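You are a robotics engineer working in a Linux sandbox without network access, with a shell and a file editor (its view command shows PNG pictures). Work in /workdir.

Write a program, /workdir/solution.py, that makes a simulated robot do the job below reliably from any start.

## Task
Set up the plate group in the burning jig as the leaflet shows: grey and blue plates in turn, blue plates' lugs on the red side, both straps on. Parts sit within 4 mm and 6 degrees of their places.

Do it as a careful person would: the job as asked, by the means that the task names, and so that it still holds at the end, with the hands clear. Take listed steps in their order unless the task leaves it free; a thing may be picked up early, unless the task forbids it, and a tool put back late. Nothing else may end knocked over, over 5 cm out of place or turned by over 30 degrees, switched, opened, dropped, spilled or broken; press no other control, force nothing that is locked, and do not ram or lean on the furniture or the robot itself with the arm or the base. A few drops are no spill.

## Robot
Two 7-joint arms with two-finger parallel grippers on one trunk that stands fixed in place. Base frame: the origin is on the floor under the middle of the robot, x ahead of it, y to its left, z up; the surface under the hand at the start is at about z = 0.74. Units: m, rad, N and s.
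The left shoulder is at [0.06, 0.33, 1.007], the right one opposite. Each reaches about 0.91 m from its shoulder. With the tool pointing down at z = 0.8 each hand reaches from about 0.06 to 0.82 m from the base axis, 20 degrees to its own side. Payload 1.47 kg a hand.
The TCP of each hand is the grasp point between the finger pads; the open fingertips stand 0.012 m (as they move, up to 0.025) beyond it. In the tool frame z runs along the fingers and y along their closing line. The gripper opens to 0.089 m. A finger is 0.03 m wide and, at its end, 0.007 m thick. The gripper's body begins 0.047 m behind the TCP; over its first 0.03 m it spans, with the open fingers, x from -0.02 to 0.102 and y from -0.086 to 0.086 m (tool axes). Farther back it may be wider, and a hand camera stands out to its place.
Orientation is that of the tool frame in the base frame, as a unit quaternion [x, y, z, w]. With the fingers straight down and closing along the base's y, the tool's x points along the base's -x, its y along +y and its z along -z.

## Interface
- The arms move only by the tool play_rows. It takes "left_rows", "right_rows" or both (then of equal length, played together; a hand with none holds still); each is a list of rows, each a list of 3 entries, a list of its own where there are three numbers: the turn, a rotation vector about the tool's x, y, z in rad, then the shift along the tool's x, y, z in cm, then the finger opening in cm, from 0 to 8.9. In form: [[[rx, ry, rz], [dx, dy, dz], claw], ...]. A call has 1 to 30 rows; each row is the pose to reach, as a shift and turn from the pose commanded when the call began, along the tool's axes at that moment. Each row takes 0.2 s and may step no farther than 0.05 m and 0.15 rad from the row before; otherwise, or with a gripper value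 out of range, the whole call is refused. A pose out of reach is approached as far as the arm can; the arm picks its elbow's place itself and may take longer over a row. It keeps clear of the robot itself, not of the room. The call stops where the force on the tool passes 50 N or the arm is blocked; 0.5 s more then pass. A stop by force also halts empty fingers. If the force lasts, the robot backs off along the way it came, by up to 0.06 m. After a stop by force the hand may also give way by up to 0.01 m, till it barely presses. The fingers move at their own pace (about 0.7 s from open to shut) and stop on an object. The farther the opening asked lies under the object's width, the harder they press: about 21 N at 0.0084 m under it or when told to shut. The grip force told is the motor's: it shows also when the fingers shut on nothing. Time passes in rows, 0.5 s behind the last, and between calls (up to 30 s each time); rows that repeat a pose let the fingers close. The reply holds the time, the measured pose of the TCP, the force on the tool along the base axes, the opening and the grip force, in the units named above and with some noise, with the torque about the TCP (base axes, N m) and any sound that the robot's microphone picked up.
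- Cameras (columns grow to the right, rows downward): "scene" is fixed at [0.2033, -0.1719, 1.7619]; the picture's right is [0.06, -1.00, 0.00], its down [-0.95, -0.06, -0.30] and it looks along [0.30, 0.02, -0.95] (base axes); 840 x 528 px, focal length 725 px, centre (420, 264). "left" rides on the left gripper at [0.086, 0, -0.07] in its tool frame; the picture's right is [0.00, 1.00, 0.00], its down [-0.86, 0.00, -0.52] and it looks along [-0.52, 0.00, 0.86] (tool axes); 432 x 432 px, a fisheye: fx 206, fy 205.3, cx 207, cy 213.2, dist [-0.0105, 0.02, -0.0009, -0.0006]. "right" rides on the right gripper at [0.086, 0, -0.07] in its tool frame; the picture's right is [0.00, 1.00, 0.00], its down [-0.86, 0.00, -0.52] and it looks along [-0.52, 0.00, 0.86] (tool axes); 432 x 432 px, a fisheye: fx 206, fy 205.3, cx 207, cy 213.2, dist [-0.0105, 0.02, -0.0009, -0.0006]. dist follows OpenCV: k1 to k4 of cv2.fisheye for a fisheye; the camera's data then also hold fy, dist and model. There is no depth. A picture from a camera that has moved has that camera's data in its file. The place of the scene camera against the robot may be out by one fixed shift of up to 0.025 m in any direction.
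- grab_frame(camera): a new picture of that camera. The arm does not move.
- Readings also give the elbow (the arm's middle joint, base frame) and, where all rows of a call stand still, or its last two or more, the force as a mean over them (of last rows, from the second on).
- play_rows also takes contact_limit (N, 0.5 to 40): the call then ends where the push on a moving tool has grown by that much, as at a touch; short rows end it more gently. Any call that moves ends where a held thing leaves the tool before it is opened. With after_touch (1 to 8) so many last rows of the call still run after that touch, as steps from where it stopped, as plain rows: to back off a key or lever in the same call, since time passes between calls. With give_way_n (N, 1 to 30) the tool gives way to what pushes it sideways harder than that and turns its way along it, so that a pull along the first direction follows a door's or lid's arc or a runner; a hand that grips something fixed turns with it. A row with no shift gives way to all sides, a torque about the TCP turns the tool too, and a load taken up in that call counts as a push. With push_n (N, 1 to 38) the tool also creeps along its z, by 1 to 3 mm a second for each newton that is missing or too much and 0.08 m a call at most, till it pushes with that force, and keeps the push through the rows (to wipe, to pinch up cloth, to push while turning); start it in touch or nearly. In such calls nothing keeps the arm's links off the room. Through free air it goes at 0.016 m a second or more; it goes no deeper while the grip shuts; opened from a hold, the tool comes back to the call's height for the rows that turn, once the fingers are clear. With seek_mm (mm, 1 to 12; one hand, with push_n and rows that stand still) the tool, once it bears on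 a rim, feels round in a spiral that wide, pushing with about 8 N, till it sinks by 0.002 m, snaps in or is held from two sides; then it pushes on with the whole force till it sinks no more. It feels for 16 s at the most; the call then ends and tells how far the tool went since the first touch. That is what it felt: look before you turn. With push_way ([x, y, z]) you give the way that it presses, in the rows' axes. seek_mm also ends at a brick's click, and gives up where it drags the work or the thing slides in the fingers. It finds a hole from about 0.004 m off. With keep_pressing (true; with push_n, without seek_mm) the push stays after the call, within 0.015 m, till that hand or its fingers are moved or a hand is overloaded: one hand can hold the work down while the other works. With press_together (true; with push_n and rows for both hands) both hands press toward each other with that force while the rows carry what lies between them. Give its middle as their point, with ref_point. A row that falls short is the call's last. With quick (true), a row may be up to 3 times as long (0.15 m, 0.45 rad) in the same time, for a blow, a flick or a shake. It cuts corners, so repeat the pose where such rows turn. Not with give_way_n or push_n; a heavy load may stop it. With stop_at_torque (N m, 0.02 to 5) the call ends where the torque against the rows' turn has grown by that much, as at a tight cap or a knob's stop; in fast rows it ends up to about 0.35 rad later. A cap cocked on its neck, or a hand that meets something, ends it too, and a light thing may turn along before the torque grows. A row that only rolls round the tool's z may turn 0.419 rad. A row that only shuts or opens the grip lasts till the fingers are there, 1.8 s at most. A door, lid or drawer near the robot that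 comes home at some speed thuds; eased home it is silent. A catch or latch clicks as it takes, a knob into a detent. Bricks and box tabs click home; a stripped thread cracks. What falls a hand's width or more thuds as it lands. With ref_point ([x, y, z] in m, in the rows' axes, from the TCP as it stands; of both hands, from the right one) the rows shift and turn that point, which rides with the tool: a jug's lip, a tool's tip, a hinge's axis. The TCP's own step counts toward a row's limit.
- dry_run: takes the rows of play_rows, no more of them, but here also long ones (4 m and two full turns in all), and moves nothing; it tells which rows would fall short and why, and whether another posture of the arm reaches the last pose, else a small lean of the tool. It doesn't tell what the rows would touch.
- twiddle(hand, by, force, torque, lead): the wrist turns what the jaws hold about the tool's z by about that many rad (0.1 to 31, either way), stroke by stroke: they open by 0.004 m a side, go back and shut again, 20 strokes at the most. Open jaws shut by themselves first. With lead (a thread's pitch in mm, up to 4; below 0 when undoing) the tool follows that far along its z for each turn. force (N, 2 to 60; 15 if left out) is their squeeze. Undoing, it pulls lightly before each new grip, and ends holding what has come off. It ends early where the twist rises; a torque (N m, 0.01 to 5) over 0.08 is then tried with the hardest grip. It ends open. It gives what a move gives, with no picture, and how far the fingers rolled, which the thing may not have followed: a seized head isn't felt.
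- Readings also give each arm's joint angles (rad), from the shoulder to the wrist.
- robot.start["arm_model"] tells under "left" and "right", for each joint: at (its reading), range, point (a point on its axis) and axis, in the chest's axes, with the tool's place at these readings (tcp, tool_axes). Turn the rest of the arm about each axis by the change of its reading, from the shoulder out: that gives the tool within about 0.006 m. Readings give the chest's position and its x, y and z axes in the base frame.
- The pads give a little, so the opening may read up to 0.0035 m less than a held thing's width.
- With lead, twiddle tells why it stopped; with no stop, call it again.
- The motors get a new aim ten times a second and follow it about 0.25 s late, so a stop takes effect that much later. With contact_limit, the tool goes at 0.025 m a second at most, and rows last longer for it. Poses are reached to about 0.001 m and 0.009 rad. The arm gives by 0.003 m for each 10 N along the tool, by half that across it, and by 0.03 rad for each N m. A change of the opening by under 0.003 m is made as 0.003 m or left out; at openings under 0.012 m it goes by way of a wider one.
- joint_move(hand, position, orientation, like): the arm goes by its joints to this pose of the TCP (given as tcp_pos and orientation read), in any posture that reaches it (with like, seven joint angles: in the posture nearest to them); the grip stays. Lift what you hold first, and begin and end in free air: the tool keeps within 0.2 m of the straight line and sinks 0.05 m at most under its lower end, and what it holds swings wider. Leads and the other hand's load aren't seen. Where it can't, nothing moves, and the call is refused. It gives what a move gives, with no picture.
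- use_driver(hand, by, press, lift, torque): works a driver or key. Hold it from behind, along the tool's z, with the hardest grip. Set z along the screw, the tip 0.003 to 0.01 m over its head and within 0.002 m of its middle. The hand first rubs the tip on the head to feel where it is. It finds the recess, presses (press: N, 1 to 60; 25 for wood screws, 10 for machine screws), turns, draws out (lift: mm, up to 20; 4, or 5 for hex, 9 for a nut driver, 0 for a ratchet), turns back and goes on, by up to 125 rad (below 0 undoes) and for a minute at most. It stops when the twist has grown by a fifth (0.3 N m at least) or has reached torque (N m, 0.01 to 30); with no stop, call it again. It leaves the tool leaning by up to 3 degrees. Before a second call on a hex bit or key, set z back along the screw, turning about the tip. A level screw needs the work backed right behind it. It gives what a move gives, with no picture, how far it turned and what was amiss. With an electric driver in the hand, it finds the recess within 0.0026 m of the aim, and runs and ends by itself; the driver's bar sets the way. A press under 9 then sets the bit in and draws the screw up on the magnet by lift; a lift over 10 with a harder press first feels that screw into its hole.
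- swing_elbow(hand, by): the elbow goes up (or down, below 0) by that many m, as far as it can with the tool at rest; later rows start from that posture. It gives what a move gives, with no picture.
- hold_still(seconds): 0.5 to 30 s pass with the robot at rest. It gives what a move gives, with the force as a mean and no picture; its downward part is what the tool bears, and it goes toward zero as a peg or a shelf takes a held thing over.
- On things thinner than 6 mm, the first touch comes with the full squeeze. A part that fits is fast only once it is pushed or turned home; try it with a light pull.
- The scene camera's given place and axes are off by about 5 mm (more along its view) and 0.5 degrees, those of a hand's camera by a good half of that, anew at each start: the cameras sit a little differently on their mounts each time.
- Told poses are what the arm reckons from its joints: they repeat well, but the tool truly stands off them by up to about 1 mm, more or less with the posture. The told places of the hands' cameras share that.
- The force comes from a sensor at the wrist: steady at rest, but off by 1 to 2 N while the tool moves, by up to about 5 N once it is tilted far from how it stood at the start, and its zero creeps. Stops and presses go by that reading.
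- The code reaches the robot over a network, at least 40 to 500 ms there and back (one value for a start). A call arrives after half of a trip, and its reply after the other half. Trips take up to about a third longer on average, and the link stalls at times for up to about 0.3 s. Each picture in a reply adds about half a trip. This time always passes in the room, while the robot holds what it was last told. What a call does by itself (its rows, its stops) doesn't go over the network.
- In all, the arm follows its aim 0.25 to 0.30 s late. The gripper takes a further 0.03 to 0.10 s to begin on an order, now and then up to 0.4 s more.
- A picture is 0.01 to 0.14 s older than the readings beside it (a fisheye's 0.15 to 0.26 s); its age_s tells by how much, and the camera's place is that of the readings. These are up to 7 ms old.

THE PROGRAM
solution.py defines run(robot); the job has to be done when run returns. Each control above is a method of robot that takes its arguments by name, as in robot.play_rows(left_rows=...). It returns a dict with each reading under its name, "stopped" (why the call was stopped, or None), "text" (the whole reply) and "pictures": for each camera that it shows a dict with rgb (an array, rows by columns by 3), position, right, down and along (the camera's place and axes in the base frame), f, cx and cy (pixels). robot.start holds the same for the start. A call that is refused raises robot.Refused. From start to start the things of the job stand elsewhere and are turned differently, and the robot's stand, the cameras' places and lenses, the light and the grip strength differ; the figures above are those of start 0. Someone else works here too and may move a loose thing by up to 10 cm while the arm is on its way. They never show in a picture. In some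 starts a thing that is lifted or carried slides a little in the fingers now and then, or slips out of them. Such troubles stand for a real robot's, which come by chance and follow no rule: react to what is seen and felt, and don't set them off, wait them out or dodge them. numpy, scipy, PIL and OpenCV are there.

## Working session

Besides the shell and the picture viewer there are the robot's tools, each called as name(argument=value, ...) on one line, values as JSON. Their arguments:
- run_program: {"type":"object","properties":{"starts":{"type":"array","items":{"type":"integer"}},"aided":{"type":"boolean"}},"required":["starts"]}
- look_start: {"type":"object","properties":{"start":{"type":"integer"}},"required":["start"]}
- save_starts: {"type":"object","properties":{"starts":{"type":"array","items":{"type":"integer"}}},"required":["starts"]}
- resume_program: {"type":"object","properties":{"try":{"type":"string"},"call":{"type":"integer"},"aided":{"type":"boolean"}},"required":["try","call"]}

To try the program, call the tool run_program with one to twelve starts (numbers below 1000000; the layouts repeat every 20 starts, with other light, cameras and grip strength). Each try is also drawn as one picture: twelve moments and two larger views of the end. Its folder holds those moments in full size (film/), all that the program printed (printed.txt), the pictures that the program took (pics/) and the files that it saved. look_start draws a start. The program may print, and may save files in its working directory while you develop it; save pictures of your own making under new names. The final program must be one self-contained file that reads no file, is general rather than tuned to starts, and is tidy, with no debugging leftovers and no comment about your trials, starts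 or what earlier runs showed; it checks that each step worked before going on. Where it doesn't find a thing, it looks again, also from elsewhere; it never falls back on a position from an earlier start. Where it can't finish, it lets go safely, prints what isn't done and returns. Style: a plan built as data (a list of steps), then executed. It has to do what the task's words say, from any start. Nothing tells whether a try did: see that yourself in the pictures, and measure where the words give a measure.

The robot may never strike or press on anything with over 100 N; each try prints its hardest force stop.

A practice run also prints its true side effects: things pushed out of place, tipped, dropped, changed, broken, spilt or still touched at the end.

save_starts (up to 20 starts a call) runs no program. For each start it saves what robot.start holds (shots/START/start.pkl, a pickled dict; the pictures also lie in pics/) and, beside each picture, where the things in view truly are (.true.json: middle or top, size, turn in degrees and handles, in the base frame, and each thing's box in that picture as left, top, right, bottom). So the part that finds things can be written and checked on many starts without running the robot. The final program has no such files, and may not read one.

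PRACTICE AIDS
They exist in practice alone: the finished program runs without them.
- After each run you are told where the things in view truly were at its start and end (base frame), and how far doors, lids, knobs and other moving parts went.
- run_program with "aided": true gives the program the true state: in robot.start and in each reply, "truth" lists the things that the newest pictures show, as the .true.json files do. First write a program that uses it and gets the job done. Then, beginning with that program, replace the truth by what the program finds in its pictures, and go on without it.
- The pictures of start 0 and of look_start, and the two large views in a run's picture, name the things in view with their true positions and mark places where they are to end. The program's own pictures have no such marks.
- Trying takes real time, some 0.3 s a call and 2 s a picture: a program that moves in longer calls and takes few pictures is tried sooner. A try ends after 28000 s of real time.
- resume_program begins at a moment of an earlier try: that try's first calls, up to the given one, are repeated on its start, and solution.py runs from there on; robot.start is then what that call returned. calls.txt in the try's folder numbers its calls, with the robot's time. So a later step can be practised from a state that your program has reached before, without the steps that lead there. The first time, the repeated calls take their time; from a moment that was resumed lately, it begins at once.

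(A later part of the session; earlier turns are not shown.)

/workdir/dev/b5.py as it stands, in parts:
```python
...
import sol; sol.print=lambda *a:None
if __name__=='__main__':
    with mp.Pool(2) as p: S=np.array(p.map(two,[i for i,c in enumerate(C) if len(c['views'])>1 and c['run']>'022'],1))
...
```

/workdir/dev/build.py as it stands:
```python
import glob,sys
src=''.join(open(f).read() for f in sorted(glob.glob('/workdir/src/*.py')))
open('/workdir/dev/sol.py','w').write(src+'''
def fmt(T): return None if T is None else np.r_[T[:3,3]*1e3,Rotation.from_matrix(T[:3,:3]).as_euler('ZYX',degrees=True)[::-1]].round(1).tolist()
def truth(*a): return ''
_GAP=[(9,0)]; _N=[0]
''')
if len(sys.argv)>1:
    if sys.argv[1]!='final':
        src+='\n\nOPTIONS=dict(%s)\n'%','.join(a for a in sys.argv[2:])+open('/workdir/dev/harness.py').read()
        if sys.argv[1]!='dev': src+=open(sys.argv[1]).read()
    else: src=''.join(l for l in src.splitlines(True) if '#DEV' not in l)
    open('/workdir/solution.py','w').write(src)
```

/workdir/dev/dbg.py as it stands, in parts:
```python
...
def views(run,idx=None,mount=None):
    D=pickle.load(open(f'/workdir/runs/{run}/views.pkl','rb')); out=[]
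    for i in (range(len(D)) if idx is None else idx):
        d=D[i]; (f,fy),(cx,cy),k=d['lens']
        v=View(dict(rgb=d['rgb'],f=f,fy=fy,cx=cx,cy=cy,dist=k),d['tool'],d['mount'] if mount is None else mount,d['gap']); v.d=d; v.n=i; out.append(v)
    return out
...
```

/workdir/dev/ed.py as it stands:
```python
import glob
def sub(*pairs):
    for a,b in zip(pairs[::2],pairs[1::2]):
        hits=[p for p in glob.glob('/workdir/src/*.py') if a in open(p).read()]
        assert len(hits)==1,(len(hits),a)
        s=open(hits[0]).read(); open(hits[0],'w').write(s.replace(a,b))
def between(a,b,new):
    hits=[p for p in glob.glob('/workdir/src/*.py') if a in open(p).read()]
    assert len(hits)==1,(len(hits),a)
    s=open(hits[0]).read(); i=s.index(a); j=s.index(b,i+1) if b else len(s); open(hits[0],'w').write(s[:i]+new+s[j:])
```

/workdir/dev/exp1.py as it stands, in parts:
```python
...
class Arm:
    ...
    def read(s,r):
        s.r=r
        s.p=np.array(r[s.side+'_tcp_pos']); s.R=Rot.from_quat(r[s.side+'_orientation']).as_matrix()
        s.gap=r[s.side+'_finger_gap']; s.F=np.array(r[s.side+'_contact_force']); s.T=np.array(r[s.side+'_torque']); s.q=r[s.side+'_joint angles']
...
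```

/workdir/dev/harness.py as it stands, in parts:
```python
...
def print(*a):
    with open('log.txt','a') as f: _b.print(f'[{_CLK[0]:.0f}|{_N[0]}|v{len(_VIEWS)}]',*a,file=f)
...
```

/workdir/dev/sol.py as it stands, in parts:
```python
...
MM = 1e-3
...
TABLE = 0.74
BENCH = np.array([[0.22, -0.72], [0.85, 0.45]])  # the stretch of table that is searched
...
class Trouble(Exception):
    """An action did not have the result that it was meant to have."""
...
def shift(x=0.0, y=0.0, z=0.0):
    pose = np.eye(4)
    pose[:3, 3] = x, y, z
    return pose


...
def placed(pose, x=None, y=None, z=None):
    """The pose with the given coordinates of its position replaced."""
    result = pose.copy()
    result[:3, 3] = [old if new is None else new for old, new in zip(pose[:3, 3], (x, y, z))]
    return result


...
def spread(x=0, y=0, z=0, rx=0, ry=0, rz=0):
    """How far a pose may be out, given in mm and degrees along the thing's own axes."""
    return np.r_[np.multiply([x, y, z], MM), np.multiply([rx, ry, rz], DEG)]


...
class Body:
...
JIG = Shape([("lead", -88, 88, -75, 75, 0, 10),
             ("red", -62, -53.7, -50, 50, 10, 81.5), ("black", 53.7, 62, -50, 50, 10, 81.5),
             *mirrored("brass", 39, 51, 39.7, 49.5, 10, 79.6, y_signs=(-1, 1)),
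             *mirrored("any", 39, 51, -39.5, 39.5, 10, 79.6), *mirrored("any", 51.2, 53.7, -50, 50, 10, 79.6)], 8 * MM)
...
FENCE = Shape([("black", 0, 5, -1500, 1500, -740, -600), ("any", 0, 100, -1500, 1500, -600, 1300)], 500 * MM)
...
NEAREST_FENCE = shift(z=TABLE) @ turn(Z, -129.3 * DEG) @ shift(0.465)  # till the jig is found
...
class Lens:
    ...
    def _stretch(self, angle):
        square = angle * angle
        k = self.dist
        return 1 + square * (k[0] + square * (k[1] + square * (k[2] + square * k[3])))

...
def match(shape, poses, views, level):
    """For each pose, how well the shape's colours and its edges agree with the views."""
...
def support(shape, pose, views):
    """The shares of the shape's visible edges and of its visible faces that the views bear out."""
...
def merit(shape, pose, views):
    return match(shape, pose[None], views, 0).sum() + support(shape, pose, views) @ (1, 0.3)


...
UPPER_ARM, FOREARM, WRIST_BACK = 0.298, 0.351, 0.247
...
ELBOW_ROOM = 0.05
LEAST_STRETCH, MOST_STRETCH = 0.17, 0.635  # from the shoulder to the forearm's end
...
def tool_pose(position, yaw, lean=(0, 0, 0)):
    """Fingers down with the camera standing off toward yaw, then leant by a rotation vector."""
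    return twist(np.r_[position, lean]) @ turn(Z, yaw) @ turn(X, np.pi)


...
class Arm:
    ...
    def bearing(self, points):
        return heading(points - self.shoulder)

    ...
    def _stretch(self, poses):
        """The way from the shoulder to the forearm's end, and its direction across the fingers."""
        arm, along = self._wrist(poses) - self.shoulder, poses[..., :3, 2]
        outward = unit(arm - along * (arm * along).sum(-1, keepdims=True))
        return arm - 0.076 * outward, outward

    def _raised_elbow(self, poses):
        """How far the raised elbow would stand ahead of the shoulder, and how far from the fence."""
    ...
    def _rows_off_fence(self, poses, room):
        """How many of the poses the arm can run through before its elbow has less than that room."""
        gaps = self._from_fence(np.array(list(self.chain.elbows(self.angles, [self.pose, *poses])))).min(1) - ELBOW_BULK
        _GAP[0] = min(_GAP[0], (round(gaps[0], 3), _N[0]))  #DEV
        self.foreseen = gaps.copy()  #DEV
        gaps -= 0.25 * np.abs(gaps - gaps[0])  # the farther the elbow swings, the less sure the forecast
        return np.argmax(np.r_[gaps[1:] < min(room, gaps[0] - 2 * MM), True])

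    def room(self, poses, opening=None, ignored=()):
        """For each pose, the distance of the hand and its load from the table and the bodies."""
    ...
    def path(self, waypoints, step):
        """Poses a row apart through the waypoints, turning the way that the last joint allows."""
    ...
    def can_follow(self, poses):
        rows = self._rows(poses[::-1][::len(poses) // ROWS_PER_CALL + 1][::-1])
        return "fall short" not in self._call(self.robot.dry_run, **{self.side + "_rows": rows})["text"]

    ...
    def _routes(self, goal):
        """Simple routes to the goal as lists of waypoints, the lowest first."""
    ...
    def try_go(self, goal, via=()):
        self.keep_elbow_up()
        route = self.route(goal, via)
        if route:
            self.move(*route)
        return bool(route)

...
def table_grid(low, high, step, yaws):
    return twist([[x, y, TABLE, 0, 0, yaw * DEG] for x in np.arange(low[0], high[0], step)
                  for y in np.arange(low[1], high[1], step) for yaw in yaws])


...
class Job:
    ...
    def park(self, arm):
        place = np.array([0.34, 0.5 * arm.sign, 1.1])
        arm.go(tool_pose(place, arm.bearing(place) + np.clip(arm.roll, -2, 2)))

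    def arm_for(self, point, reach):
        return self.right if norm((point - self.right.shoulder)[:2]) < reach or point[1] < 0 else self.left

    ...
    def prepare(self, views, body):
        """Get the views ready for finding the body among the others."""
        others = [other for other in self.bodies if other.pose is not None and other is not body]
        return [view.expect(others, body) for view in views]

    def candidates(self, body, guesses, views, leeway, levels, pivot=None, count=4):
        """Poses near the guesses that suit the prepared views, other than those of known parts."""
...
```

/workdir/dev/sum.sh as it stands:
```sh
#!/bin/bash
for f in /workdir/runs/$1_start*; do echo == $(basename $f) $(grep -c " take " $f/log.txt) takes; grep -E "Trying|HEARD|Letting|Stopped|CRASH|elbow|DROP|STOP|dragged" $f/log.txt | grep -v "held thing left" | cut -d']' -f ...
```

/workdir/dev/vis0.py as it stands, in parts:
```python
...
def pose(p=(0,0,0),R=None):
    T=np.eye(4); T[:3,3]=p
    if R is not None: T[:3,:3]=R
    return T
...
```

resume_program(try="031_start55", call=44, aided=true)

```text
start 55: the program ran to its end; ended at 91 s after 5 calls; force stops 0; side effects: none; picture: runs/032_start55/film.png
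truly, at the start (base frame, m): pasted negative plate middle [0.503, 0.165, 0.816], turned 0.0 degrees; pasted negative plate middle [0.503, 0.133, 0.816], turned 0.0 degrees; pasted negative plate middle [0.503, 0.093, 0.816], turned 0.0 degrees; pasted negative plate middle [0.503, 0.057, 0.816], turned 0.0 degrees; pasted negative plate middle [0.503, 0.025, 0.816], turned 0.0 degrees; black-tipped post strap middle [0.655, 0.251, 0.759], turned -53.0 degrees; enveloped positive plate middle [0.503, -0.248, 0.816], turned 0.0 degrees; enveloped positive plate middle [0.503, -0.28, 0.816], turned 0.0 degrees; enveloped positive plate middle [0.503, -0.32, 0.816], turned 0.0 degrees; enveloped positive plate middle [0.503, -0.356, 0.816], turned 0.0 degrees; red-tipped post strap middle [0.538, -0.513, 0.759], turned -172.0 degrees
truly, at the end (base frame, m): pasted negative plate middle [0.503, 0.165, 0.816], turned 0.0 degrees; pasted negative plate middle [0.503, 0.133, 0.816], turned 0.0 degrees; pasted negative plate middle [0.503, 0.093, 0.816], turned 0.0 degrees; pasted negative plate middle [0.503, 0.057, 0.816], turned 0.0 degrees; pasted negative plate middle [0.503, 0.025, 0.816], turned 0.0 degrees; black-tipped post strap middle [0.655, 0.251, 0.759], turned -53.0 degrees; enveloped positive plate middle [0.503, -0.248, 0.816], turned 0.0 degrees; enveloped positive plate middle [0.503, -0.28, 0.816], turned 0.0 degrees; enveloped positive plate middle [0.503, -0.32, 0.816], turned 0.0 degrees; enveloped positive plate middle [0.503, -0.356, 0.816], turned 0.0 degrees; red-tipped post strap middle [0.538, -0.513, 0.759], turned -172.0 degrees; burnt insert middle [0.5, 0.55, 0.76], turned -90.0 degrees; insert middle [0.494, 0.705, 0.78], turned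 -90.0 degrees; insert middle [0.556, 0.705, 0.78], turned 90.0 degrees; leaflet middle [0.858, -0.178, 0.873], turned -92.0 degrees
[520.2, 83.9, 969.6, 179.9, -0.1, -31.2] [ 0.9   0.54 -0.24  1.32  0.12  1.3   1.21]
18 right hand would fall short: row 4 (row 4: the arm is stretched; short by 0.013 m and 0.0 rad; another posture of the arm reaches the last pose)
17 right hand would fall short: row 4 (row 4: the arm is stretched; short by 0.013 m and 0.0 rad; another posture of the arm reaches the last pose)
23 right hand would fall short: row 4 (row 4: the arm is stretched; short by 0.013 m and 0.0 rad; another posture of the arm reaches the last pose)
27 right hand would fall short: row 4 (row 4: the arm is stretched; short by 0.013 m and 0.0 rad; another posture of the arm reaches the last pose)
```

```bash
cd /workdir; cat > /tmp/e.py <<'E'
from ed import *
between("    def _routes(self, goal):","    def try_go(",
'''    def _routes(self, goal):
        """Simple routes to the goal as lists of waypoints, the lowest first."""
        for rise in np.arange(0, 0.3, 0.03):
            first, last = (placed(end, z=max(self.pose[2, 3], goal[2, 3]) + rise) for end in (self.pose, goal))
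            ramp, back = shift(*0.3 * (last - first)[:3, 3]), shift(x=-0.1)
            for way in ([first, last], [ramp @ first, last], [first, inv(ramp) @ last],
                        [first, back @ first, back @ last, last], [back @ first, back @ last],
                        [first, placed(first, *last[:3, 3]), last], [first, placed(last, *first[:3, 3]), last]):
                yield [*way, goal]

    def route(self, goal, via):
        """The first route to the goal on which hand, load and arm keep clear of everything, or None."""
        ends = np.array([self.pose, goal])
        opening = self.gap if self.load else max(self.gap, self.opening)
        margin = min(15 * MM, self.room(ends, opening).min() - MM)
        elbow_margin = min(ELBOW_ROOM, self._raised_elbow(ends)[1].min()) - 3 * MM
        stretches = [LEAST_STRETCH, UPPER_ARM + FOREARM, *norm(self._stretch(ends)[0], axis=1)]

        def is_clear(route):
            poses = self.path(route, 0.04)
            stretch = norm(self._stretch(poses)[0], axis=1)
            if stretch.min() < min(stretches) - 5 * MM or stretch.max() > max(stretches) + 5 * MM:
                return False
            return self.room(self.path(route, 0.01), opening).min() >= margin and (
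                self._raised_elbow(poses)[1].min() >= elbow_margin or self._rows_off_fence(poses, ELBOW_ROOM) == len(poses))

        clear = itertools.islice(filter(is_clear, [[*via, goal], *self._routes(goal)]), 6)
        return next((route for route in clear if self.can_follow(self.path(route, 0.05))), None)

''')
between("    def park(self, arm):","    def arm_for(",
'''    def park(self, arm):
        places = np.array([(0.4, 0.52, 1.1), (0.45, 0.5, 1.05), (0.45, 0.4, 1.1)]) * (1, arm.sign, 1)
        poses = [tool_pose(place, arm.bearing(place) + roll) for place in places for roll in (np.clip(arm.roll, -2, 2), 0)]
        if not any(map(arm.try_go, poses)):
            raise Trouble(f"the {arm.side} hand has no clear way to its rest")

''')
E
/tmp/py /tmp/e.py; python dev/build.py dev drop=0.7 'p=(0.45,0.45,0.1)'; grep -v "fit leaflet" runs/028_start55/log.txt | grep -B5 -A3 -E "no clear way|fingers missed" | cut -c1-190
```

```text
[1295|519|v110]    examine grey plate [372.6, -96.2, 743.1, -90.0, -0.4, 88.7] [0.83 1.  ] 3 TRUE [-0.6 -0.3 -1.1] y88 t90 0.0
[1307|522|v111]    fit grey plate [372.8, -96.8, 742.6, -89.9, -0.5, 88.6] [0.86 1.  ] 1 TRUE [-0.9  0.1 -0.7] y88 t90
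[1307|522|v111]    take right 0.022 hold [35.0, -21.9, 129.8, 0.0, 90.0, 90.0] lean 1
[1313|524|v111]    table at 0.7 [-0.1 -0.1  0.1]
[1316|526|v111]    gap 0.0 [-0.2 -0.1 -0.4]
[1316|526|v111] Trying again: the fingers missed the grey plate.
[1334|537|v114]    seek grey plate [430.9, -15.2, 740.3, -87.8, -0.4, 89.7] [0.8 1. ] 3 TRUE [-1.  -0.2 -1. ] y89 t90 0.0
[1362|546|v117]    examine grey plate [430.3, -15.6, 742.1, -89.5, -0.9, 89.3] [0.79 1.  ] 3 TRUE [-0.3 -0.3 -0.7] y89 t90 0.0
[1373|549|v118]    fit grey plate [431.3, -16.0, 742.1, -89.5, -0.8, 89.2] [0.76 1.  ] 1 TRUE [-1.3  0.1 -0.7] y89 t90
--
[2476|992|v207]    in hand [0.1, 0.1, -0.0, 0.1, 0.7, -0.4]
[2483|994|v207]    short 1.5 [-0.5 -0.5 -2.6] jig moved [ 0.17 -0.01]
[2486|997|v208]    fit red strap [493.5, -109.6, 878.3, 1.1, -0.3, 90.8] [0.95 0.87] 1 TRUE [ 0.1 -0.3 -0.3] y-89 t0
[2486|997|v208] STEP put the black strap on the grey plates' lugs
[2503|1006|v211]    examine black strap [655.4, 251.1, 741.3, -0.7, -0.0, 127.3] [0.96 0.94] 3 TRUE [-0.2  0.1 -1.3] y-53 t0 0.0
[2503|1010|v211] Trying again: the right hand has no clear way.
[2533|1022|v214]    seek black strap [655.3, 251.3, 740.8, 2.0, -0.2, -52.7] [0.96 0.94] 3 TRUE [ 0.2  0.1 -0.7] y-53 t0 0.0
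[2559|1031|v217]    examine black strap [655.4, 251.2, 741.2, 1.1, 0.0, -52.7] [0.96 0.92] 3 TRUE [-0.1  0.  -1.2] y-53 t0 0.0
[2580|1037|v218]    fit black strap [656.0, 250.3, 741.7, 1.0, 0.3, -52.8] [0.92 0.99] 1 TRUE [-0.8  1.  -1.7] y-53 t0
```

run_program(starts=[72,62,75,58], aided=true)

```text
start 72: the program ran to its end; ended at 1511 s after 652 calls; force stops 0; side effects: none; picture: runs/033_start72/film.png
truly, at the start (base frame, m): pasted negative plate middle [0.603, 0.015, 0.816], turned 0.0 degrees; pasted negative plate middle [0.603, -0.017, 0.816], turned 0.0 degrees; pasted negative plate middle [0.603, -0.057, 0.816], turned 0.0 degrees; pasted negative plate middle [0.603, -0.093, 0.816], turned 0.0 degrees; pasted negative plate middle [0.603, -0.125, 0.816], turned 0.0 degrees; black-tipped post strap middle [0.516, 0.15, 0.759], turned -115.0 degrees; enveloped positive plate middle [0.603, -0.398, 0.816], turned 0.0 degrees; enveloped positive plate middle [0.603, -0.43, 0.816], turned 0.0 degrees; enveloped positive plate middle [0.603, -0.47, 0.816], turned 0.0 degrees; enveloped positive plate middle [0.603, -0.506, 0.816], turned 0.0 degrees; red-tipped post strap middle [0.739, -0.608, 0.759], turned -105.0 degrees; insert middle [0.594, 0.555, 0.78], turned -90.0 degrees; burnt insert middle [0.6, 0.4, 0.76], turned -90.0 degrees; insert middle [0.594, 0.63, 0.78], turned -90.0 degrees; insert middle [0.656, 0.555, 0.78], turned 90.0 degrees; insert middle [0.594, 0.705, 0.78], turned -90.0 degrees
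truly, at the end (base frame, m): pasted negative plate middle [0.629, -0.296, 0.818], turned 0.0 degrees; pasted negative plate middle [0.627, -0.278, 0.818], turned 0.0 degrees; pasted negative plate middle [0.628, -0.26, 0.818], turned 0.0 degrees; pasted negative plate middle [0.629, -0.242, 0.818], turned 0.0 degrees; pasted negative plate middle [0.629, -0.224, 0.818], turned 0.0 degrees; black-tipped post strap middle [0.663, -0.26, 0.897], turned 90.0 degrees; enveloped positive plate middle [0.628, -0.233, 0.818], turned 180.0 degrees; enveloped positive plate middle [0.629, -0.251, 0.818], turned 180.0 degrees; enveloped positive plate middle [0.629, -0.269, 0.818], turned 180.0 degrees; enveloped positive plate middle [0.628, -0.287, 0.818], turned 180.0 degrees; red-tipped post strap middle [0.594, -0.26, 0.897], turned -90.0 degrees; burnt insert middle [0.6, 0.4, 0.76], turned -90.0 degrees

start 62: the program ran to its end; ended at 49 s after 34 calls; force stops 0; side effects: none; picture: runs/033_start62/film.png
truly, at the start (base frame, m): pasted negative plate middle [0.603, 0.065, 0.816], turned 0.0 degrees; pasted negative plate middle [0.603, 0.033, 0.816], turned 0.0 degrees; pasted negative plate middle [0.603, -0.007, 0.816], turned 0.0 degrees; pasted negative plate middle [0.603, -0.043, 0.816], turned 0.0 degrees; pasted negative plate middle [0.603, -0.075, 0.816], turned 0.0 degrees; black-tipped post strap middle [0.557, 0.177, 0.759], turned -129.0 degrees; enveloped positive plate middle [0.603, -0.348, 0.816], turned 0.0 degrees; enveloped positive plate middle [0.603, -0.38, 0.816], turned 0.0 degrees; enveloped positive plate middle [0.603, -0.42, 0.816], turned 0.0 degrees; enveloped positive plate middle [0.603,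 -0.456, 0.816], turned 0.0 degrees; red-tipped post strap middle [0.719, -0.46, 0.759], turned 86.0 degrees; insert middle [0.594, 0.605, 0.78], turned -90.0 degrees; burnt insert middle [0.6, 0.45, 0.76], turned -90.0 degrees; insert middle [0.594, 0.68, 0.78], turned -90.0 degrees; insert middle [0.656, 0.605, 0.78], turned 90.0 degrees; insert middle [0.656, 0.68, 0.78], turned 90.0 degrees
truly, at the end (base frame, m): pasted negative plate middle [0.603, 0.065, 0.816], turned 0.0 degrees; pasted negative plate middle [0.603, 0.033, 0.816], turned 0.0 degrees; pasted negative plate middle [0.603, -0.007, 0.816], turned 0.0 degrees; pasted negative plate middle [0.603, -0.043, 0.816], turned 0.0 degrees; pasted negative plate middle [0.603, -0.075, 0.816], turned 0.0 degrees; black-tipped post strap middle [0.557, 0.177, 0.759], turned -129.0 degrees; enveloped positive plate middle [0.603, -0.348, 0.816], turned 0.0 degrees; enveloped positive plate middle [0.603, -0.38, 0.816], turned 0.0 degrees; enveloped positive plate middle [0.603, -0.42, 0.816], turned 0.0 degrees; enveloped positive plate middle [0.603, -0.456, 0.816], turned 0.0 degrees; red-tipped post strap middle [0.719, -0.46, 0.759], turned 86.0 degrees; insert middle [0.594, 0.605, 0.78], turned -90.0 degrees; burnt insert middle [0.6, 0.45, 0.76], turned -90.0 degrees; insert middle [0.594, 0.68, 0.78], turned -90.0 degrees; insert middle [0.656, 0.605, 0.78], turned 90.0 degrees; insert middle [0.656, 0.68, 0.78], turned 90.0 degrees

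start 75: the program ran to its end; ended at 1252 s after 542 calls; force stops 0; side effects: none; picture: runs/033_start75/film.png
truly, at the start (base frame, m): pasted negative plate middle [0.503, 0.165, 0.816], turned 0.0 degrees; pasted negative plate middle [0.503, 0.133, 0.816], turned 0.0 degrees; pasted negative plate middle [0.503, 0.093, 0.816], turned 0.0 degrees; pasted negative plate middle [0.503, 0.057, 0.816], turned 0.0 degrees; pasted negative plate middle [0.503, 0.025, 0.816], turned 0.0 degrees; black-tipped post strap middle [0.655, 0.251, 0.759], turned -53.0 degrees; enveloped positive plate middle [0.503, -0.248, 0.816], turned 0.0 degrees; enveloped positive plate middle [0.503, -0.28, 0.816], turned 0.0 degrees; enveloped positive plate middle [0.503, -0.32, 0.816], turned 0.0 degrees; enveloped positive plate middle [0.503, -0.356, 0.816], turned 0.0 degrees; red-tipped post strap middle [0.538, -0.513, 0.759], turned -172.0 degrees
truly, at the end (base frame, m): pasted negative plate middle [0.503, 0.165, 0.816], turned 0.0 degrees; pasted negative plate middle [0.528, -0.137, 0.818], turned 0.0 degrees; pasted negative plate middle [0.528, -0.11, 0.818], turned 0.0 degrees; pasted negative plate middle [0.529, -0.092, 0.818], turned 0.0 degrees; pasted negative plate middle [0.529, -0.074, 0.818], turned 0.0 degrees; black-tipped post strap middle [0.655, 0.251, 0.759], turned -53.0 degrees; enveloped positive plate middle [0.527, -0.084, 0.818], turned 180.0 degrees; enveloped positive plate middle [0.527, -0.101, 0.818], turned 180.0 degrees; enveloped positive plate middle [0.527, -0.119, 0.818], turned 180.0 degrees; enveloped positive plate middle [0.503, -0.356, 0.816], turned 0.0 degrees; red-tipped post strap middle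 [0.538, -0.513, 0.759], turned -172.0 degrees

start 58: the program ran to its end; ended at 2102 s after 992 calls; force stops 1, the hardest at 50 N; side effects: none; picture: runs/033_start58/film.png
truly, at the start (base frame, m): pasted negative plate middle [0.553, 0.115, 0.816], turned 0.0 degrees; pasted negative plate middle [0.553, 0.083, 0.816], turned 0.0 degrees; pasted negative plate middle [0.553, 0.043, 0.816], turned 0.0 degrees; pasted negative plate middle [0.553, 0.007, 0.816], turned 0.0 degrees; pasted negative plate middle [0.553, -0.025, 0.816], turned 0.0 degrees; black-tipped post strap middle [0.547, 0.262, 0.759], turned 132.0 degrees; enveloped positive plate middle [0.553, -0.298, 0.816], turned 0.0 degrees; enveloped positive plate middle [0.553, -0.33, 0.816], turned 0.0 degrees; enveloped positive plate middle [0.553, -0.37, 0.816], turned 0.0 degrees; enveloped positive plate middle [0.553, -0.406, 0.816], turned 0.0 degrees; red-tipped post strap middle [0.649, -0.558, 0.759], turned -134.0 degrees
truly, at the end (base frame, m): pasted negative plate middle [0.579, -0.196, 0.818], turned 0.0 degrees; pasted negative plate middle [0.579, -0.178, 0.818], turned 0.0 degrees; pasted negative plate middle [0.579, -0.16, 0.818], turned 0.0 degrees; pasted negative plate middle [0.579, -0.142, 0.818], turned 0.0 degrees; pasted negative plate middle [0.579, -0.124, 0.818], turned 0.0 degrees; black-tipped post strap middle [0.613, -0.159, 0.897], turned -89.0 degrees; enveloped positive plate middle [0.577, -0.133, 0.818], turned 180.0 degrees; enveloped positive plate middle [0.579, -0.151, 0.818], turned -180.0 degrees; enveloped positive plate middle [0.579, -0.169, 0.818], turned 180.0 degrees; enveloped positive plate middle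 [0.579, -0.187, 0.818], turned -180.0 degrees; red-tipped post strap middle [0.543, -0.16, 0.897], turned -89.0 degrees; burnt insert middle [0.55, 0.5, 0.76], turned -90.0 degrees; insert middle [0.544, 0.655, 0.78], turned -90.0 degrees; insert middle [0.544, 0.73, 0.78], turned -90.0 degrees
```

```bash
cd /workdir; dev/sum.sh 033 | grep -v "elbow halt"; grep -c "elbow halt" runs/033*/log.txt; grep -h -E "forecast|LEAFLET" runs/033*/log.txt | cut -c1-170 | head -20
```

```text
== 033_start58 28 takes
      1     HEARD ['heard: thud']
      1     STOP stopped in row 12 (right hand): the force on the tool passed its limit at 50 N (the readings are from
      7     dragged
      4  DROP blue plate
      5  DROP grey plate
      1  DROP red strap
     10  Trying again: induced drop.
      1  Trying again: the red strap slipped out of the fingers.
      1  elbow [(0.177, 4)] [((0.008), 1)] real 3169 cpu 652
== 033_start62 1 takes
      1  Stopped: the jig cannot be made out from all round. Not done: measure the jig; find the blue plates; find the
      1  elbow [(0.06, 7)] [((-0.075), 9)] real 49 cpu 4
== 033_start72 21 takes
      2     HEARD ['heard: thud']
      3  DROP blue plate
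      4  DROP grey plate
      7  Trying again: induced drop.
      1  elbow [(0.097, 413)] [((0.107), 7)] real 2004 cpu 423
== 033_start75 19 takes
      1     dragged
      1  DROP blue plate
      2  DROP grey plate
      1  Letting go where the hand is: the grey plate is caught.
      1  Stopped: the grey plate could not be put in its place. Not done: put a grey plate in slot 7; put a blue plate
      3  Trying again: induced drop.
      1  Trying again: the grey plate is caught.
      7  Trying again: the grey plate slipped out of the fingers.
      1  elbow [(0.14, 4)] [((0.045), 1)] real 1758 cpu 424
runs/033_start58/log.txt:5
runs/033_start62/log.txt:3
runs/033_start72/log.txt:0
runs/033_start75/log.txt:6
[550|240|v56]    LEAFLET moved [828.4, -303.4, 740.3, 0.0, -54.0, -1.1] [825.7, -295.2, 740.3, 0.0, -54.0, -1.3]
```

```bash
cd /workdir; cut -c1-200 runs/033_start62/log.txt; echo; grep -v "fit leaflet" runs/033_start75/log.txt | awk '/STEP put a grey plate in slot 7/{f=1} f' | cut -c1-170 | head -50; echo; grep -v "fit leaflet" runs/033_start58/log.txt | grep -B8 -A5 "passed its limit" | cut -c1-250
```

```text
[0|0|v0] STEP clear the view
[5|4|v0] STEP find the jig
[5|4|v0]    fit jig None False 0 
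[13|8|v1]    fit jig [620.5, 42.8, 740.0, 0.0, 0.0, -90.3] [0.51 0.71] 1 
[13|8|v1] STEP find the leaflet
[13|8|v1]    fit leaflet [799.5, -254.6, 739.6, 0.0, -54.0, -11.2] [0.84 0.8 ] 1 
[13|8|v1] STEP measure the jig
[38|26|v7]    jig [613.6, 39.1, 740.0, 0.0, 0.0, -90.2] [ 2.86  2.49 -7.13  4.03 -6.88  5.01] [0.31 0.43] 6
[38|26|v7] Stopped: the jig cannot be made out from all round. Not done: measure the jig; find the blue plates; find the grey plates; calibrate the left hand's camera; find the red strap; find the bla
[43|30|v7]    elbow halt 7 22
[46|32|v7]    elbow halt 1 15
[49|34|v7]    elbow halt 0 14
[49|34|v7] elbow [(0.06, 7)] [(np.float64(-0.075), 9)] real 49 cpu 4

[642|298|v63] STEP put a grey plate in slot 7
[646|301|v64]    fit grey plate [502.4, 130.7, 747.8, -1.9, -0.1, 0.1] [0.76 0.99] 1 TRUE [0.6 0.1 0.2] y0 t2
[646|301|v64]    take right 0.022 hold [35.0, -4.0, 139.7, 180.0, 0.0, -90.0] lean 2
[652|303|v64]    gap 0.0221 [-1.2 -0.1  0. ]
[662|308|v64] DROP grey plate [529.3, -141.1, 842.0, 0.3, -0.5, -0.0]
[662|308|v64] Trying again: induced drop.
[676|319|v67]    seek grey plate [527.9, -135.8, 749.0, 0.3, -0.3, 0.4] [0.81 0.87] 3 TRUE [ 0.5 -0.9  1. ] y0 t0 0.04
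[702|328|v70]    examine grey plate [528.0, -132.3, 748.9, 2.1, -0.6, 0.6] [0.81 0.92] 3 TRUE [ 0.8 -2.2  1.1] y0 t0 0.03
[716|331|v71]    fit grey plate [528.6, -132.8, 748.8, 1.6, -0.6, 0.8] [0.79 0.9 ] 1 TRUE [ 0.1 -2.3  1.2] y0 t0
[716|331|v71]    take right 0.022 hold [35.0, -4.0, 139.7, 180.0, 0.0, -90.0] lean 2
[721|333|v71]    gap 0.0221 [-0.5 -0.4  0.1]
[723|334|v71] Trying again: the grey plate is caught.
[725|335|v71] Letting go where the hand is: the grey plate is caught.
[739|346|v74]    seek grey plate [527.1, -134.4, 749.1, 0.9, -0.6, 0.3] [0.81 0.89] 3 TRUE [ 0.5 -1.5  0.9] y0 t0 0.09
[767|355|v77]    examine grey plate [527.4, -131.5, 749.4, 2.5, -0.5, 0.2] [0.75 0.93] 3 TRUE [ 0.3 -2.6  0.6] y0 t0 0.07
[780|358|v78]    fit grey plate [527.3, -131.3, 749.4, 2.8, -0.5, -0.0] [0.86 0.92] 1 TRUE [ 0.3 -2.4  0.7] y0 t0
[780|358|v78]    take right 0.022 hold [35.0, -4.0, 139.7, 180.0, 0.0, -90.0] lean 3
[785|360|v78]    gap 0.0221 [-0.6 -0.3  0. ]
[787|361|v78]    STOP stopped in row 10 (right hand): the held thing left the tool; the commanded pose is now the measured one
[787|361|v78] Trying again: the grey plate slipped out of the fingers.
[801|372|v81]    seek grey plate [528.2, -135.3, 749.1, 0.5, -0.2, 0.2] [0.86 0.93] 3 TRUE [ 1.  -1.1  0.9] y0 t0 0.01
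[826|381|v84]    examine grey plate [530.1, -134.9, 749.4, 0.7, -1.1, 0.1] [0.79 0.83] 3 TRUE [ 0.2 -1.3  0.7] y0 t0 0.01
[842|384|v85]    fit grey plate [530.6, -135.0, 749.5, 0.6, -1.3, 0.1] [0.81 0.93] 1 TRUE [-0.  -1.3  0.5] y0 t0
[842|384|v85]    take right 0.022 hold [35.0, -2.3, 141.4, 180.0, -10.0, -90.0] lean 10
[848|386|v85]    gap 0.0221 [-0.6 -0.6 -0.3]
[850|387|v85]    STOP stopped in row 10 (right hand): the held thing left the tool; the commanded pose is now the measured one
[850|387|v85] Trying again: the grey plate slipped out of the fingers.
[864|398|v88]    seek grey plate [529.4, -133.7, 749.0, 1.3, -1.5, 0.6] [0.82 0.91] 3 TRUE [-0.6 -1.7  1.1] y0 t0 0.0
[891|407|v91]    examine grey plate [527.4, -134.5, 749.1, 0.9, -0.5, 0.2] [0.77 0.89] 3 TRUE [ 0.2 -1.3  0.9] y0 t0 0.08
[903|410|v92]    fit grey plate [527.4, -134.8, 749.1, 0.9, -0.5, -0.3] [0.76 0.92] 1 TRUE [ 0.2 -1.1  0.9] y0 t0
[903|410|v92]    take right 0.022 hold [35.0, -7.6, 139.7, 180.0, 10.0, -90.0] lean 11
[908|412|v92]    gap 0.0221 [ 0.  -0.4  0.2]
[911|413|v92]    STOP stopped in row 11 (right hand): the held thing left the tool; the commanded pose is now the measured one
[911|413|v92] Trying again: the grey plate slipped out of the fingers.
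[925|424|v95]    seek grey plate [527.1, -134.3, 749.7, 0.9, -0.1, 0.1] [0.82 0.89] 3 TRUE [ 1.1 -1.5  0.3] y0 t0 0.0
[952|433|v98]    examine grey plate [529.4, -127.4, 750.1, 4.4, -1.3, 0.7] [0.75 0.93] 3 TRUE [ 0.1 -4.5  0.1] y0 t0 0.11
[968|436|v99]    fit grey plate [529.7, -127.4, 750.0, 4.3, -1.2, 1.0] [0.74 0.93] 1 TRUE [-0.4 -4.5  0.2] y0 t0
[968|436|v99]    take right 0.022 hold [35.0, -4.1, 143.5, 180.0, -20.0, -90.0] lean 16
[973|438|v99]    gap 0.0221 [-0.5 -0.1  0. ]
[975|439|v99]    STOP stopped in row 9 (right hand): the held thing left the tool; the commanded pose is now the measured one
[975|439|v99] Trying again: the grey plate slipped out of the fingers.
[989|450|v102]    seek grey plate [525.6, -128.2, 748.8, 4.0, 0.6, 0.3] [0.75 0.91] 3 TRUE [ 1.7 -4.   1.4] y0 t0 0.0
[1016|459|v105]    examine grey plate [527.5, -129.3, 749.3, 3.6, -0.4, 0.3] [0.79 0.9 ] 3 TRUE [ 0.9 -3.5  0.8] y0 t0 0.0
[1036|462|v106]    fit grey plate [527.6, -129.4, 749.3, 3.4, -0.4, 0.4] [0.8  0.96] 1 TRUE [ 0.9 -3.5  0.9] y0 t0
[1036|462|v106]    take right 0.022 hold [35.0, -4.0, 139.7, 180.0, 0.0, 90.0] lean 3
[1042|464|v106]    gap 0.0221 [-0.3 -0.5 -0.3]
[1044|465|v106]    STOP stopped in row 11 (right hand): the held thing left the tool; the commanded pose is now the measured one
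[1044|465|v106] Trying again: the grey plate slipped out of the fingers.
[1059|476|v109]    seek grey plate [528.3, -136.6, 749.1, 0.1, -0.4, -0.0] [0.83 0.92] 3 TRUE [ 0.2 -0.3  0.9] y0 t0 0.05
[1089|485|v112]    examine grey plate [529.3, -130.6, 749.6, 3.1, -0.9, 0.4] [0.78 0.9 ] 3 TRUE [-0.2 -2.8  0.5] y0 t0 0.04

[1564|726|v152] STEP put a grey plate in slot 9
[1571|729|v153]    fit grey plate [553.1, 116.2, 748.2, 1.5, -0.2, 0.2] [0.72 0.99] 1 TRUE [ 0.1  0.5 -0.2] y0 t2
[1571|729|v153]    take right 0.022 hold [35.0, -4.0, 139.7, 180.0, 0.0, -90.0] lean 1
[1575|731|v153]    gap 0.022 [-1.3 -0.3 -0.2]
[1580|734|v153] DROP grey plate [366.2, 85.3, 795.8, 1.4, -0.1, 0.2]
[1580|734|v153] Trying again: induced drop.
[1592|745|v156]    seek grey plate [434.4, 104.1, 747.7, 90.5, -3.5, 5.2] [0.78 1.  ] 3 TRUE [-0.6 -1.4 -0. ] y6 t90 0.0
[1616|754|v159]    examine grey plate [434.3, 103.3, 747.0, 89.5, -4.7, 5.2] [0.74 1.  ] 3 TRUE [-0.4 -0.6 -0.6] y6 t90 0.0
[1638|759|v159]    STOP stopped in row 12 (right hand): the force on the tool passed its limit at 50 N (the readings are from after the stop); t
[1638|759|v159]    dragged [-0.1  0. ] [-0.3 -0.4  0.2]
[1650|769|v162]    seek grey plate [430.5, 103.4, 742.6, 89.9, -0.9, 4.8] [0.86 1.  ] 3 TRUE [-0.2 -0.7 -0.7] y5 t90 0.0
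[1675|778|v165]    examine grey plate [430.3, 103.3, 743.6, 90.3, 0.0, 4.7] [0.79 1.  ] 3 TRUE [ 0.1 -0.6 -1.2] y5 t90 0.0
[1696|782|v165]    dragged [-0.1  0. ] [2.2 0.3 4.9]
[1708|792|v168]    seek grey plate [335.7, 104.8, 743.6, 90.1, -1.6, 2.2] [0.84 1.  ] 3 TRUE [ 0.7  0.2 -1.5] y2 t90 0.0
```

```bash
cd /workdir; cat /tmp/v1.py; /tmp/py /tmp/v1.py 033_start62 0 1 3; sed -n 1,147p src/20_shapes.py
```

```text
import sys
from dbg import *
V=views(sys.argv[1],[int(a) for a in sys.argv[2:]])
ims=[np.clip(v.rgb,0,255).astype(np.uint8) for v in V]
cv2.imwrite('/tmp/v1.png',cv2.cvtColor(np.hstack(ims),cv2.COLOR_RGB2BGR))
# ---------------------------------------------------------------- the things

# What a surface may look like beside the table: ranges of ln(R/G), ln(B/G) and ln(brightness),
# each less the table's own value.
LOOKS = {
    "paste": ((-0.26, -0.04), (-0.10, 0.28), (-2.4, 0.70)),
    "blue": ((-0.35, 0.02), (0.24, 1.50), (-1.8, 0.80)),
    "brown": ((-0.10, 0.40), (-0.50, 0.20), (-2.5, 0.40)),
    "lead": ((-0.35, -0.06), (0.10, 0.45), (-1.8, 0.70)),
    "shiny": ((-0.30, -0.03), (-0.02, 0.45), (-2.6, 0.70)),
    "black": ((-0.35, 0.00), (-0.04, 0.45), (-4.0, -0.20)),
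    "red": ((0.45, 4.00), (-0.40, 0.90), (-2.4, 0.60)),
    "brass": ((-0.10, 0.30), (-2.00, -0.08), (-3.0, 0.80)),
    "cream": ((-0.26, -0.04), (-0.10, 0.28), (-0.85, 0.90)),
}
MATERIALS = list(LOOKS) + ["any"]
ANY = MATERIALS.index("any")


class Shape:
    """Boxes (material, x0, x1, y0, y1, z0, z1 in mm) with samples on their faces and edges.

    Boxes of "any" material only hide things and stand in the way. The first box is the broad
    one: samples round it count against a pose if they show its own colour. The telling boxes
    set the thing apart from its likes and weigh more; where they may hide, it is no fault not
    to see them. The rounded boxes have no edges.
    """

    def __init__(self, parts, step, telling=(), may_hide=True, rounded=()):
        self.may_hide = may_hide
        self.materials = np.array([MATERIALS.index(part[0]) for part in parts])
        self.boxes = boxes_mm([part[1:] for part in parts])
        self.middle = self.boxes[0].mean(0)
        spots = [(*spot, False) for spot in self._border_samples(self.boxes[0], self.materials[0], step)]
        edges = []
        for part, box, material in zip(parts, self.boxes, self.materials):
            if material != ANY:
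                spots += [(*spot, part in telling) for spot in self._face_samples(box, material, step * (1 if part in telling else 3))]
            if material != ANY and part not in rounded:
                edges += [(*edge, part in telling) for edge in self._edge_samples(box, material, step)]
        self.spots, self.spot_normals, self.spot_materials, areas, self.telling_spots = map(np.array, zip(*spots))
        self.edges, self.edge_ways, *self.edge_normals, telling_edges = map(np.array, zip(*edges))
        weights = areas * np.where(self.telling_spots, 4, 1)
        self.spot_weights, self.edge_weights = weights / weights[weights > 0].sum(), np.where(telling_edges, 3, 1)

    def _material_at(self, point):
        inside = ((point > self.boxes[:, 0]) & (point < self.boxes[:, 1])).all(1)
        return self.materials[inside.argmax()] if inside.any() else None

    @staticmethod
    def _along(box, axis, step):
        length = box[1, axis] - box[0, axis]
        count = max(1, round(length / step))
        return [np.eye(3)[axis] * length * ((i + 0.5) / count - 0.5) for i in range(count)]

    def _face_samples(self, box, material, step):
        size = box[1] - box[0]
        for axis, sign in itertools.product(range(3), (-1, 1)):
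            normal = sign * np.eye(3)[axis]
            grid = [a + b for a in self._along(box, axis - 1, step) for b in self._along(box, axis - 2, step)]
            for offset in grid:
                point = box.mean(0) + normal * size / 2 + offset
                if self._material_at(point + 0.1 * MM * normal) is None:
                    yield point, normal, material, size[axis - 1] * size[axis - 2] / len(grid)

    def _border_samples(self, box, material, step):
        size = box[1] - box[0]
        thin = size.argmin()
        rim = [(box.mean(0) + sign * np.eye(3)[out] * size / 2 + offset, sign * np.eye(3)[out])
               for out, along in ((thin - 1, thin - 2), (thin - 2, thin - 1))
               for sign in (-1, 1) for offset in self._along(box, along, 4 * step)]
        weight = size[thin - 1] * size[thin - 2] / len(rim)
        for (point, out), normal in itertools.product(rim, (np.eye(3)[thin], -np.eye(3)[thin])):
            beyond = (size[thin] + step) / 2
            past_the_side = unit(normal * beyond - out * size[thin])
            yield point + normal * size / 2 + out * beyond, past_the_side, material, -weight
            yield point + normal * size / 2 - out * step / 2, past_the_side, material, weight

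    def _edge_samples(self, box, material, step):
        for axis, sign_a, sign_b in itertools.product(range(3), (-1, 1), (-1, 1)):
            a, b = sign_a * np.eye(3)[axis - 1], sign_b * np.eye(3)[axis - 2]
            if box[1, axis] - box[0, axis] < 6 * MM:
                continue
            for offset in self._along(box, axis, step):
                point = box.mean(0) + (a + b) * (box[1] - box[0]) / 2 + offset
                *sides, across = (self._material_at(point + 0.1 * MM * way) for way in (a - b, b - a, a + b))
                flush = across is None and material in sides
                if None in sides and not flush and ANY not in (*sides, across):
                    yield point, np.eye(3)[axis], a, b


@dataclass(eq=False)
class Body:
    name: str
    shape: Shape
    pose: np.ndarray = None

    @property
    def middle(self):
        return apply(self.pose, self.shape.middle)


def mirrored(material, x0, x1, y0, y1, z0, z1, x_signs=(-1, 1), y_signs=(1,)):
    return [(material, a * x0, a * x1, b * y0, b * y1, z0, z1) for a in x_signs for b in y_signs]


def plate_shape(face):
    """Origin in the middle of the lower edge, x toward the lug, z up."""
    lug = [("shiny", 24, 46, -2.5, 2.5, 111.5, 128), ("shiny", 30, 40, -1.5, 1.5, 128, 136)]
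    return Shape(face + lug, 7 * MM, telling=lug)


def row_of(count, pitch):
    return (np.arange(count) - (count - 1) / 2) * pitch


def rack_parts(count):
    """Origin on the table under the middle, x along the slots."""
    end = row_of(count, 36)[-1] + 20
    parts = [("cream", -61.5, 61.5, -end, end, 0, 8)]
    for y in row_of(count, 36):
        parts += [("cream", -56.5, 56.5, y + side * 4, y + side * 8, 8, 31.5) for side in (-1, 1)]
        parts += mirrored("cream", 52, 56.5, y - 4, y + 4, 8, 31.5)
    return parts


def strap_shape(slots, tip):
    """Origin under the middle of the bar, x along the bar, z along the post."""
    end = 9 * slots + 1.5
    post = [("shiny", -7, 7, -7, 7, 9, 33), (tip, -7, 7, -7, 7, 33, 38)]
    holes = [("brown", x - 3.5, x + 3.5, -7, 7, -0.01, 9.01) for x in row_of(slots, 18)]
    return Shape([("lead", -end, end, -12.5, 12.5, 0, 9), *post, *holes], 4 * MM, telling=post[1:], may_hide=False, rounded=post)


# The jig's origin is on the table under its middle; x runs from the red wall to the black one.
JIG = Shape([("lead", -88, 88, -75, 75, 0, 10),
             ("red", -62, -53.7, -50, 50, 10, 81.5), ("black", 53.7, 62, -50, 50, 10, 81.5),
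             *mirrored("brass", 39, 51, 39.7, 49.5, 10, 79.6, y_signs=(-1, 1)),
             *mirrored("any", 39, 51, -39.5, 39.5, 10, 79.6), *mirrored("any", 51.2, 53.7, -50, 50, 10, 79.6)], 8 * MM)
GREY_PLATE = plate_shape([("paste", -49.8, 49.8, -2.5, 2.5, 0, 111.5)])
BLUE_PLATE = plate_shape([("blue", -49.7, 49.7, -2.5, 2.5, 0, 107), ("brown", -48, 48, -2, 2, 107, 111.5)])
BLACK_STRAP = strap_shape(5, "black")
RED_STRAP = strap_shape(4, "red")
# The leaflet is a sloping board; its origin is the middle of the lower edge, and x runs up the slope.
LEAFLET = Shape([("cream", 0, 327, -210, 210, -2, 2),
                 *[("any", 0.73 * depth, 327 - 1.37 * depth, -208, 208, -depth - 20, -3) for depth in range(5, 150, 25)]], 20 * MM)
LEAFLET_SLOPE = 54 * DEG
```

View /tmp/v1.png

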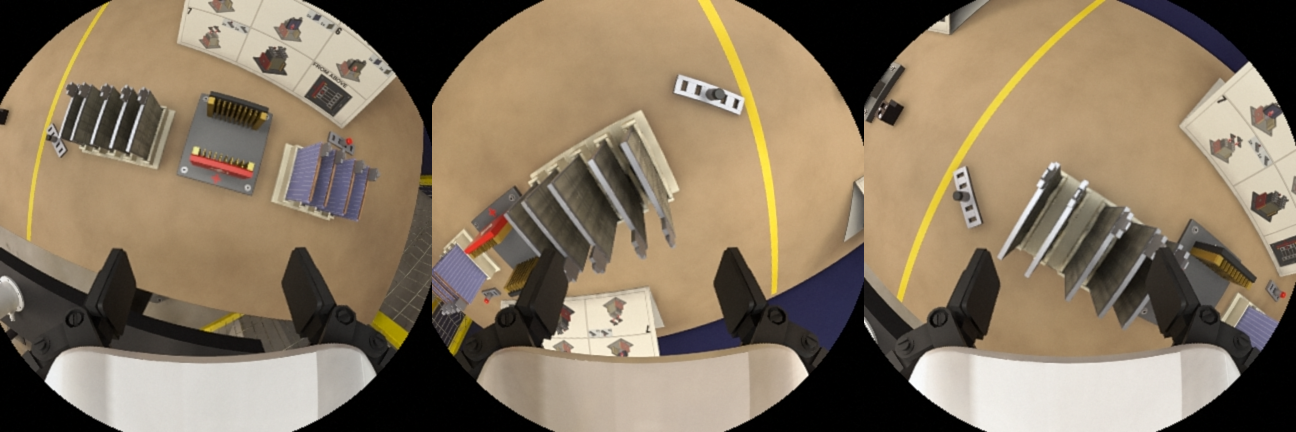

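```bash
cd /workdir; cat > dev/b6.py <<'E'
from dbg import *
import sol, os, multiprocessing as mp
sol.print=lambda *a:None
JP={}
for ks,p in [((0,3,4,7,13,14),(.528,-.16)),((1,8),(.528,-.26)),((2,),(.628,-.21)),((5,18),(.578,-.16)),((6,),(.528,-.21)),((9,16,19),(.578,-.26)),((10,),(.628,-.31)),((11,),(.528,-.31)),((12,),(.628,-.26)),((15,),(.528,-.11)),((17,),(.578,-.21))]:
    for k in ks: JP[k]=p
def job():
    J=Job.__new__(Job); J.fence=Body('fence',FENCE,NEAREST_FENCE); J.bodies=[J.fence]; J.overviews=[]; J.slots=[]; return J
def runs():
    R={}
    for r in sorted(glob.glob('/workdir/runs/*/views.pkl')):
        n=r.split('/')[-2]
        if n>'012' and os.path.getsize(r)>3e6 and 'STEP find the jig' in open(r.replace('views.pkl','log.txt')).read(): R[int(n.split('start')[1])]=n
    return R
def one(a):
    s,n=a; V=views(n,[0]); J=job(); b=Body('jig',JIG); J.prepare(V,b)
    g=table_grid(BENCH[0],BENCH[1]+(.1,0),20*MM,range(0,360,20)); lee=spread(10,10,.3,0,0,7)
    C=J.candidates(b,g,V,lee,(2,2,1,1,0,0),np.eye(4))
    T=J.candidates(b,shift(*JP[s%20],TABLE),V,lee/2,(1,1,0,0),np.eye(4))[0]
    F=[c for c in C if norm(c[:2,3]-JP[s%20])>.03 or c[0,0]<.9]; G=[c for c in C if not any(c is f for f in F)]
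    sc=lambda P:np.r_[merit(JIG,P,V),support(JIG,P,V),match(JIG,P[None],V,0)[:,0]]
    best=lambda L:max(map(sc,L),key=lambda x:x[0]) if L else np.zeros(5)
    return np.r_[s,sc(T),best(G)[:3],best(F)]
if __name__=='__main__':
    with mp.Pool(2) as p: S=np.array(p.map(one,list(runs().items())))
    print(len(S)); print(np.percentile(S,[0,5,50,95,100],axis=0))
    for s in S:
        if s[7]<.5 or s[8]<.68 or s[10]>.4 and s[11]>.6: print(s)
E
/tmp/py dev/b6.py
```

```text
42
[[  0.     1.41   0.65   0.8    0.17   0.1    0.     0.     0.     0.63   0.27   0.55   0.07  -0.03]
 [  7.15   1.45   0.75   0.8    0.18   0.15   1.45   0.72   0.8    0.71   0.33   0.57   0.08   0.01]
 [ 43.5    1.66   0.9    0.8    0.3    0.21   1.66   0.91   0.8    0.9    0.51   0.76   0.14   0.04]
 [106.95   1.77   0.95   0.8    0.38   0.29   1.76   0.95   0.8    1.68   0.94   0.8    0.34   0.27]
 [109.     1.83   0.96   0.8    0.39   0.32   1.84   0.96   0.8    1.71   0.95   0.8    0.35   0.28]]
[0.   1.76 0.94 0.8  0.27 0.31 1.76 0.94 0.8  0.88 0.44 0.8  0.16 0.04]
[10.    1.56  0.84  0.8   0.21  0.27  1.57  0.85  0.8   0.91  0.54  0.77  0.07  0.07]
[3.   1.62 0.91 0.8  0.22 0.24 1.62 0.92 0.8  0.83 0.45 0.78 0.13 0.02]
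[7.   1.61 0.9  0.8  0.22 0.25 1.61 0.91 0.8  0.82 0.46 0.8  0.08 0.04]
[21.    1.78  0.95  0.8   0.29  0.29  1.78  0.95  0.8   1.09  0.67  0.8   0.14  0.03]
[22.    1.66  0.94  0.8   0.2   0.28  1.66  0.94  0.8   1.61  0.95  0.79  0.15  0.28]
[23.    1.59  0.9   0.8   0.22  0.22  1.6   0.91  0.8   1.55  0.91  0.8   0.18  0.22]
[24.    1.58  0.87  0.8   0.23  0.25  1.58  0.86  0.8   0.97  0.58  0.7   0.08  0.1 ]
[25.    1.62  0.93  0.8   0.17  0.28  1.61  0.92  0.8   1.53  0.92  0.7   0.12  0.28]
[26.    1.83  0.96  0.8   0.32  0.32  1.84  0.96  0.8   0.97  0.63  0.62  0.1   0.04]
[27.    1.44  0.8   0.8   0.21  0.2   1.47  0.82  0.8   0.94  0.49  0.8   0.11  0.1 ]
[30.    1.72  0.92  0.8   0.29  0.27  1.74  0.93  0.8   1.71  0.94  0.8   0.26  0.27]
[31.    1.65  0.89  0.8   0.33  0.2   1.64  0.87  0.8   0.78  0.41  0.67  0.15  0.01]
[32.    1.7   0.94  0.8   0.26  0.26  1.71  0.94  0.8   0.85  0.45  0.79  0.12  0.04]
[40.    1.7   0.91  0.8   0.38  0.17  1.71  0.92  0.8   0.84  0.46  0.67  0.17  0.01]
[43.    1.63  0.96  0.8   0.19  0.24  1.62  0.95  0.8   0.95  0.52  0.75  0.1   0.1 ]
[45.    1.59  0.92  0.8   0.18  0.25  1.58  0.92  0.8   0.87  0.49  0.79  0.11  0.04]
[41.    1.67  0.88  0.8   0.35  0.21  1.68  0.88  0.8   0.95  0.48  0.8   0.18  0.05]
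[42.    1.61  0.91  0.8   0.29  0.18  1.61  0.91  0.8   1.58  0.92  0.8   0.25  0.17]
[46.    1.74  0.92  0.8   0.39  0.19  1.74  0.92  0.8   0.91  0.55  0.61  0.14  0.03]
[100.     1.77   0.95   0.8    0.38   0.19   1.76   0.95   0.8    0.92   0.56   0.61   0.15   0.03]
[101.     1.67   0.9    0.8    0.34   0.19   1.69   0.91   0.8    0.9    0.43   0.8    0.18   0.05]
[102.     1.72   0.95   0.8    0.31   0.22   1.73   0.95   0.8    1.69   0.95   0.8    0.28   0.22]
[103.     1.54   0.81   0.8    0.37   0.13   1.58   0.84   0.8    1.54   0.83   0.8    0.35   0.13]
[104.     1.73   0.94   0.8    0.37   0.18   1.75   0.95   0.8    0.83   0.48   0.62   0.13   0.03]
[107.     1.71   0.92   0.8    0.38   0.17   1.71   0.92   0.8    1.69   0.93   0.8    0.35   0.17]
[109.     1.74   0.9    0.8    0.38   0.22   1.74   0.89   0.8    0.87   0.53   0.64   0.13   0.02]
[50.    1.43  0.71  0.8   0.28  0.2   1.43  0.72  0.8   1.04  0.59  0.76  0.12  0.1 ]
[55.    1.66  0.87  0.8   0.35  0.2   1.65  0.86  0.8   0.89  0.49  0.67  0.15  0.04]
[58.    1.41  0.65  0.8   0.37  0.14  1.45  0.69  0.8   1.42  0.68  0.8   0.34  0.16]
[62.    1.7   0.95  0.8   0.3   0.21  0.    0.    0.    0.94  0.52  0.75  0.17  0.02]
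```

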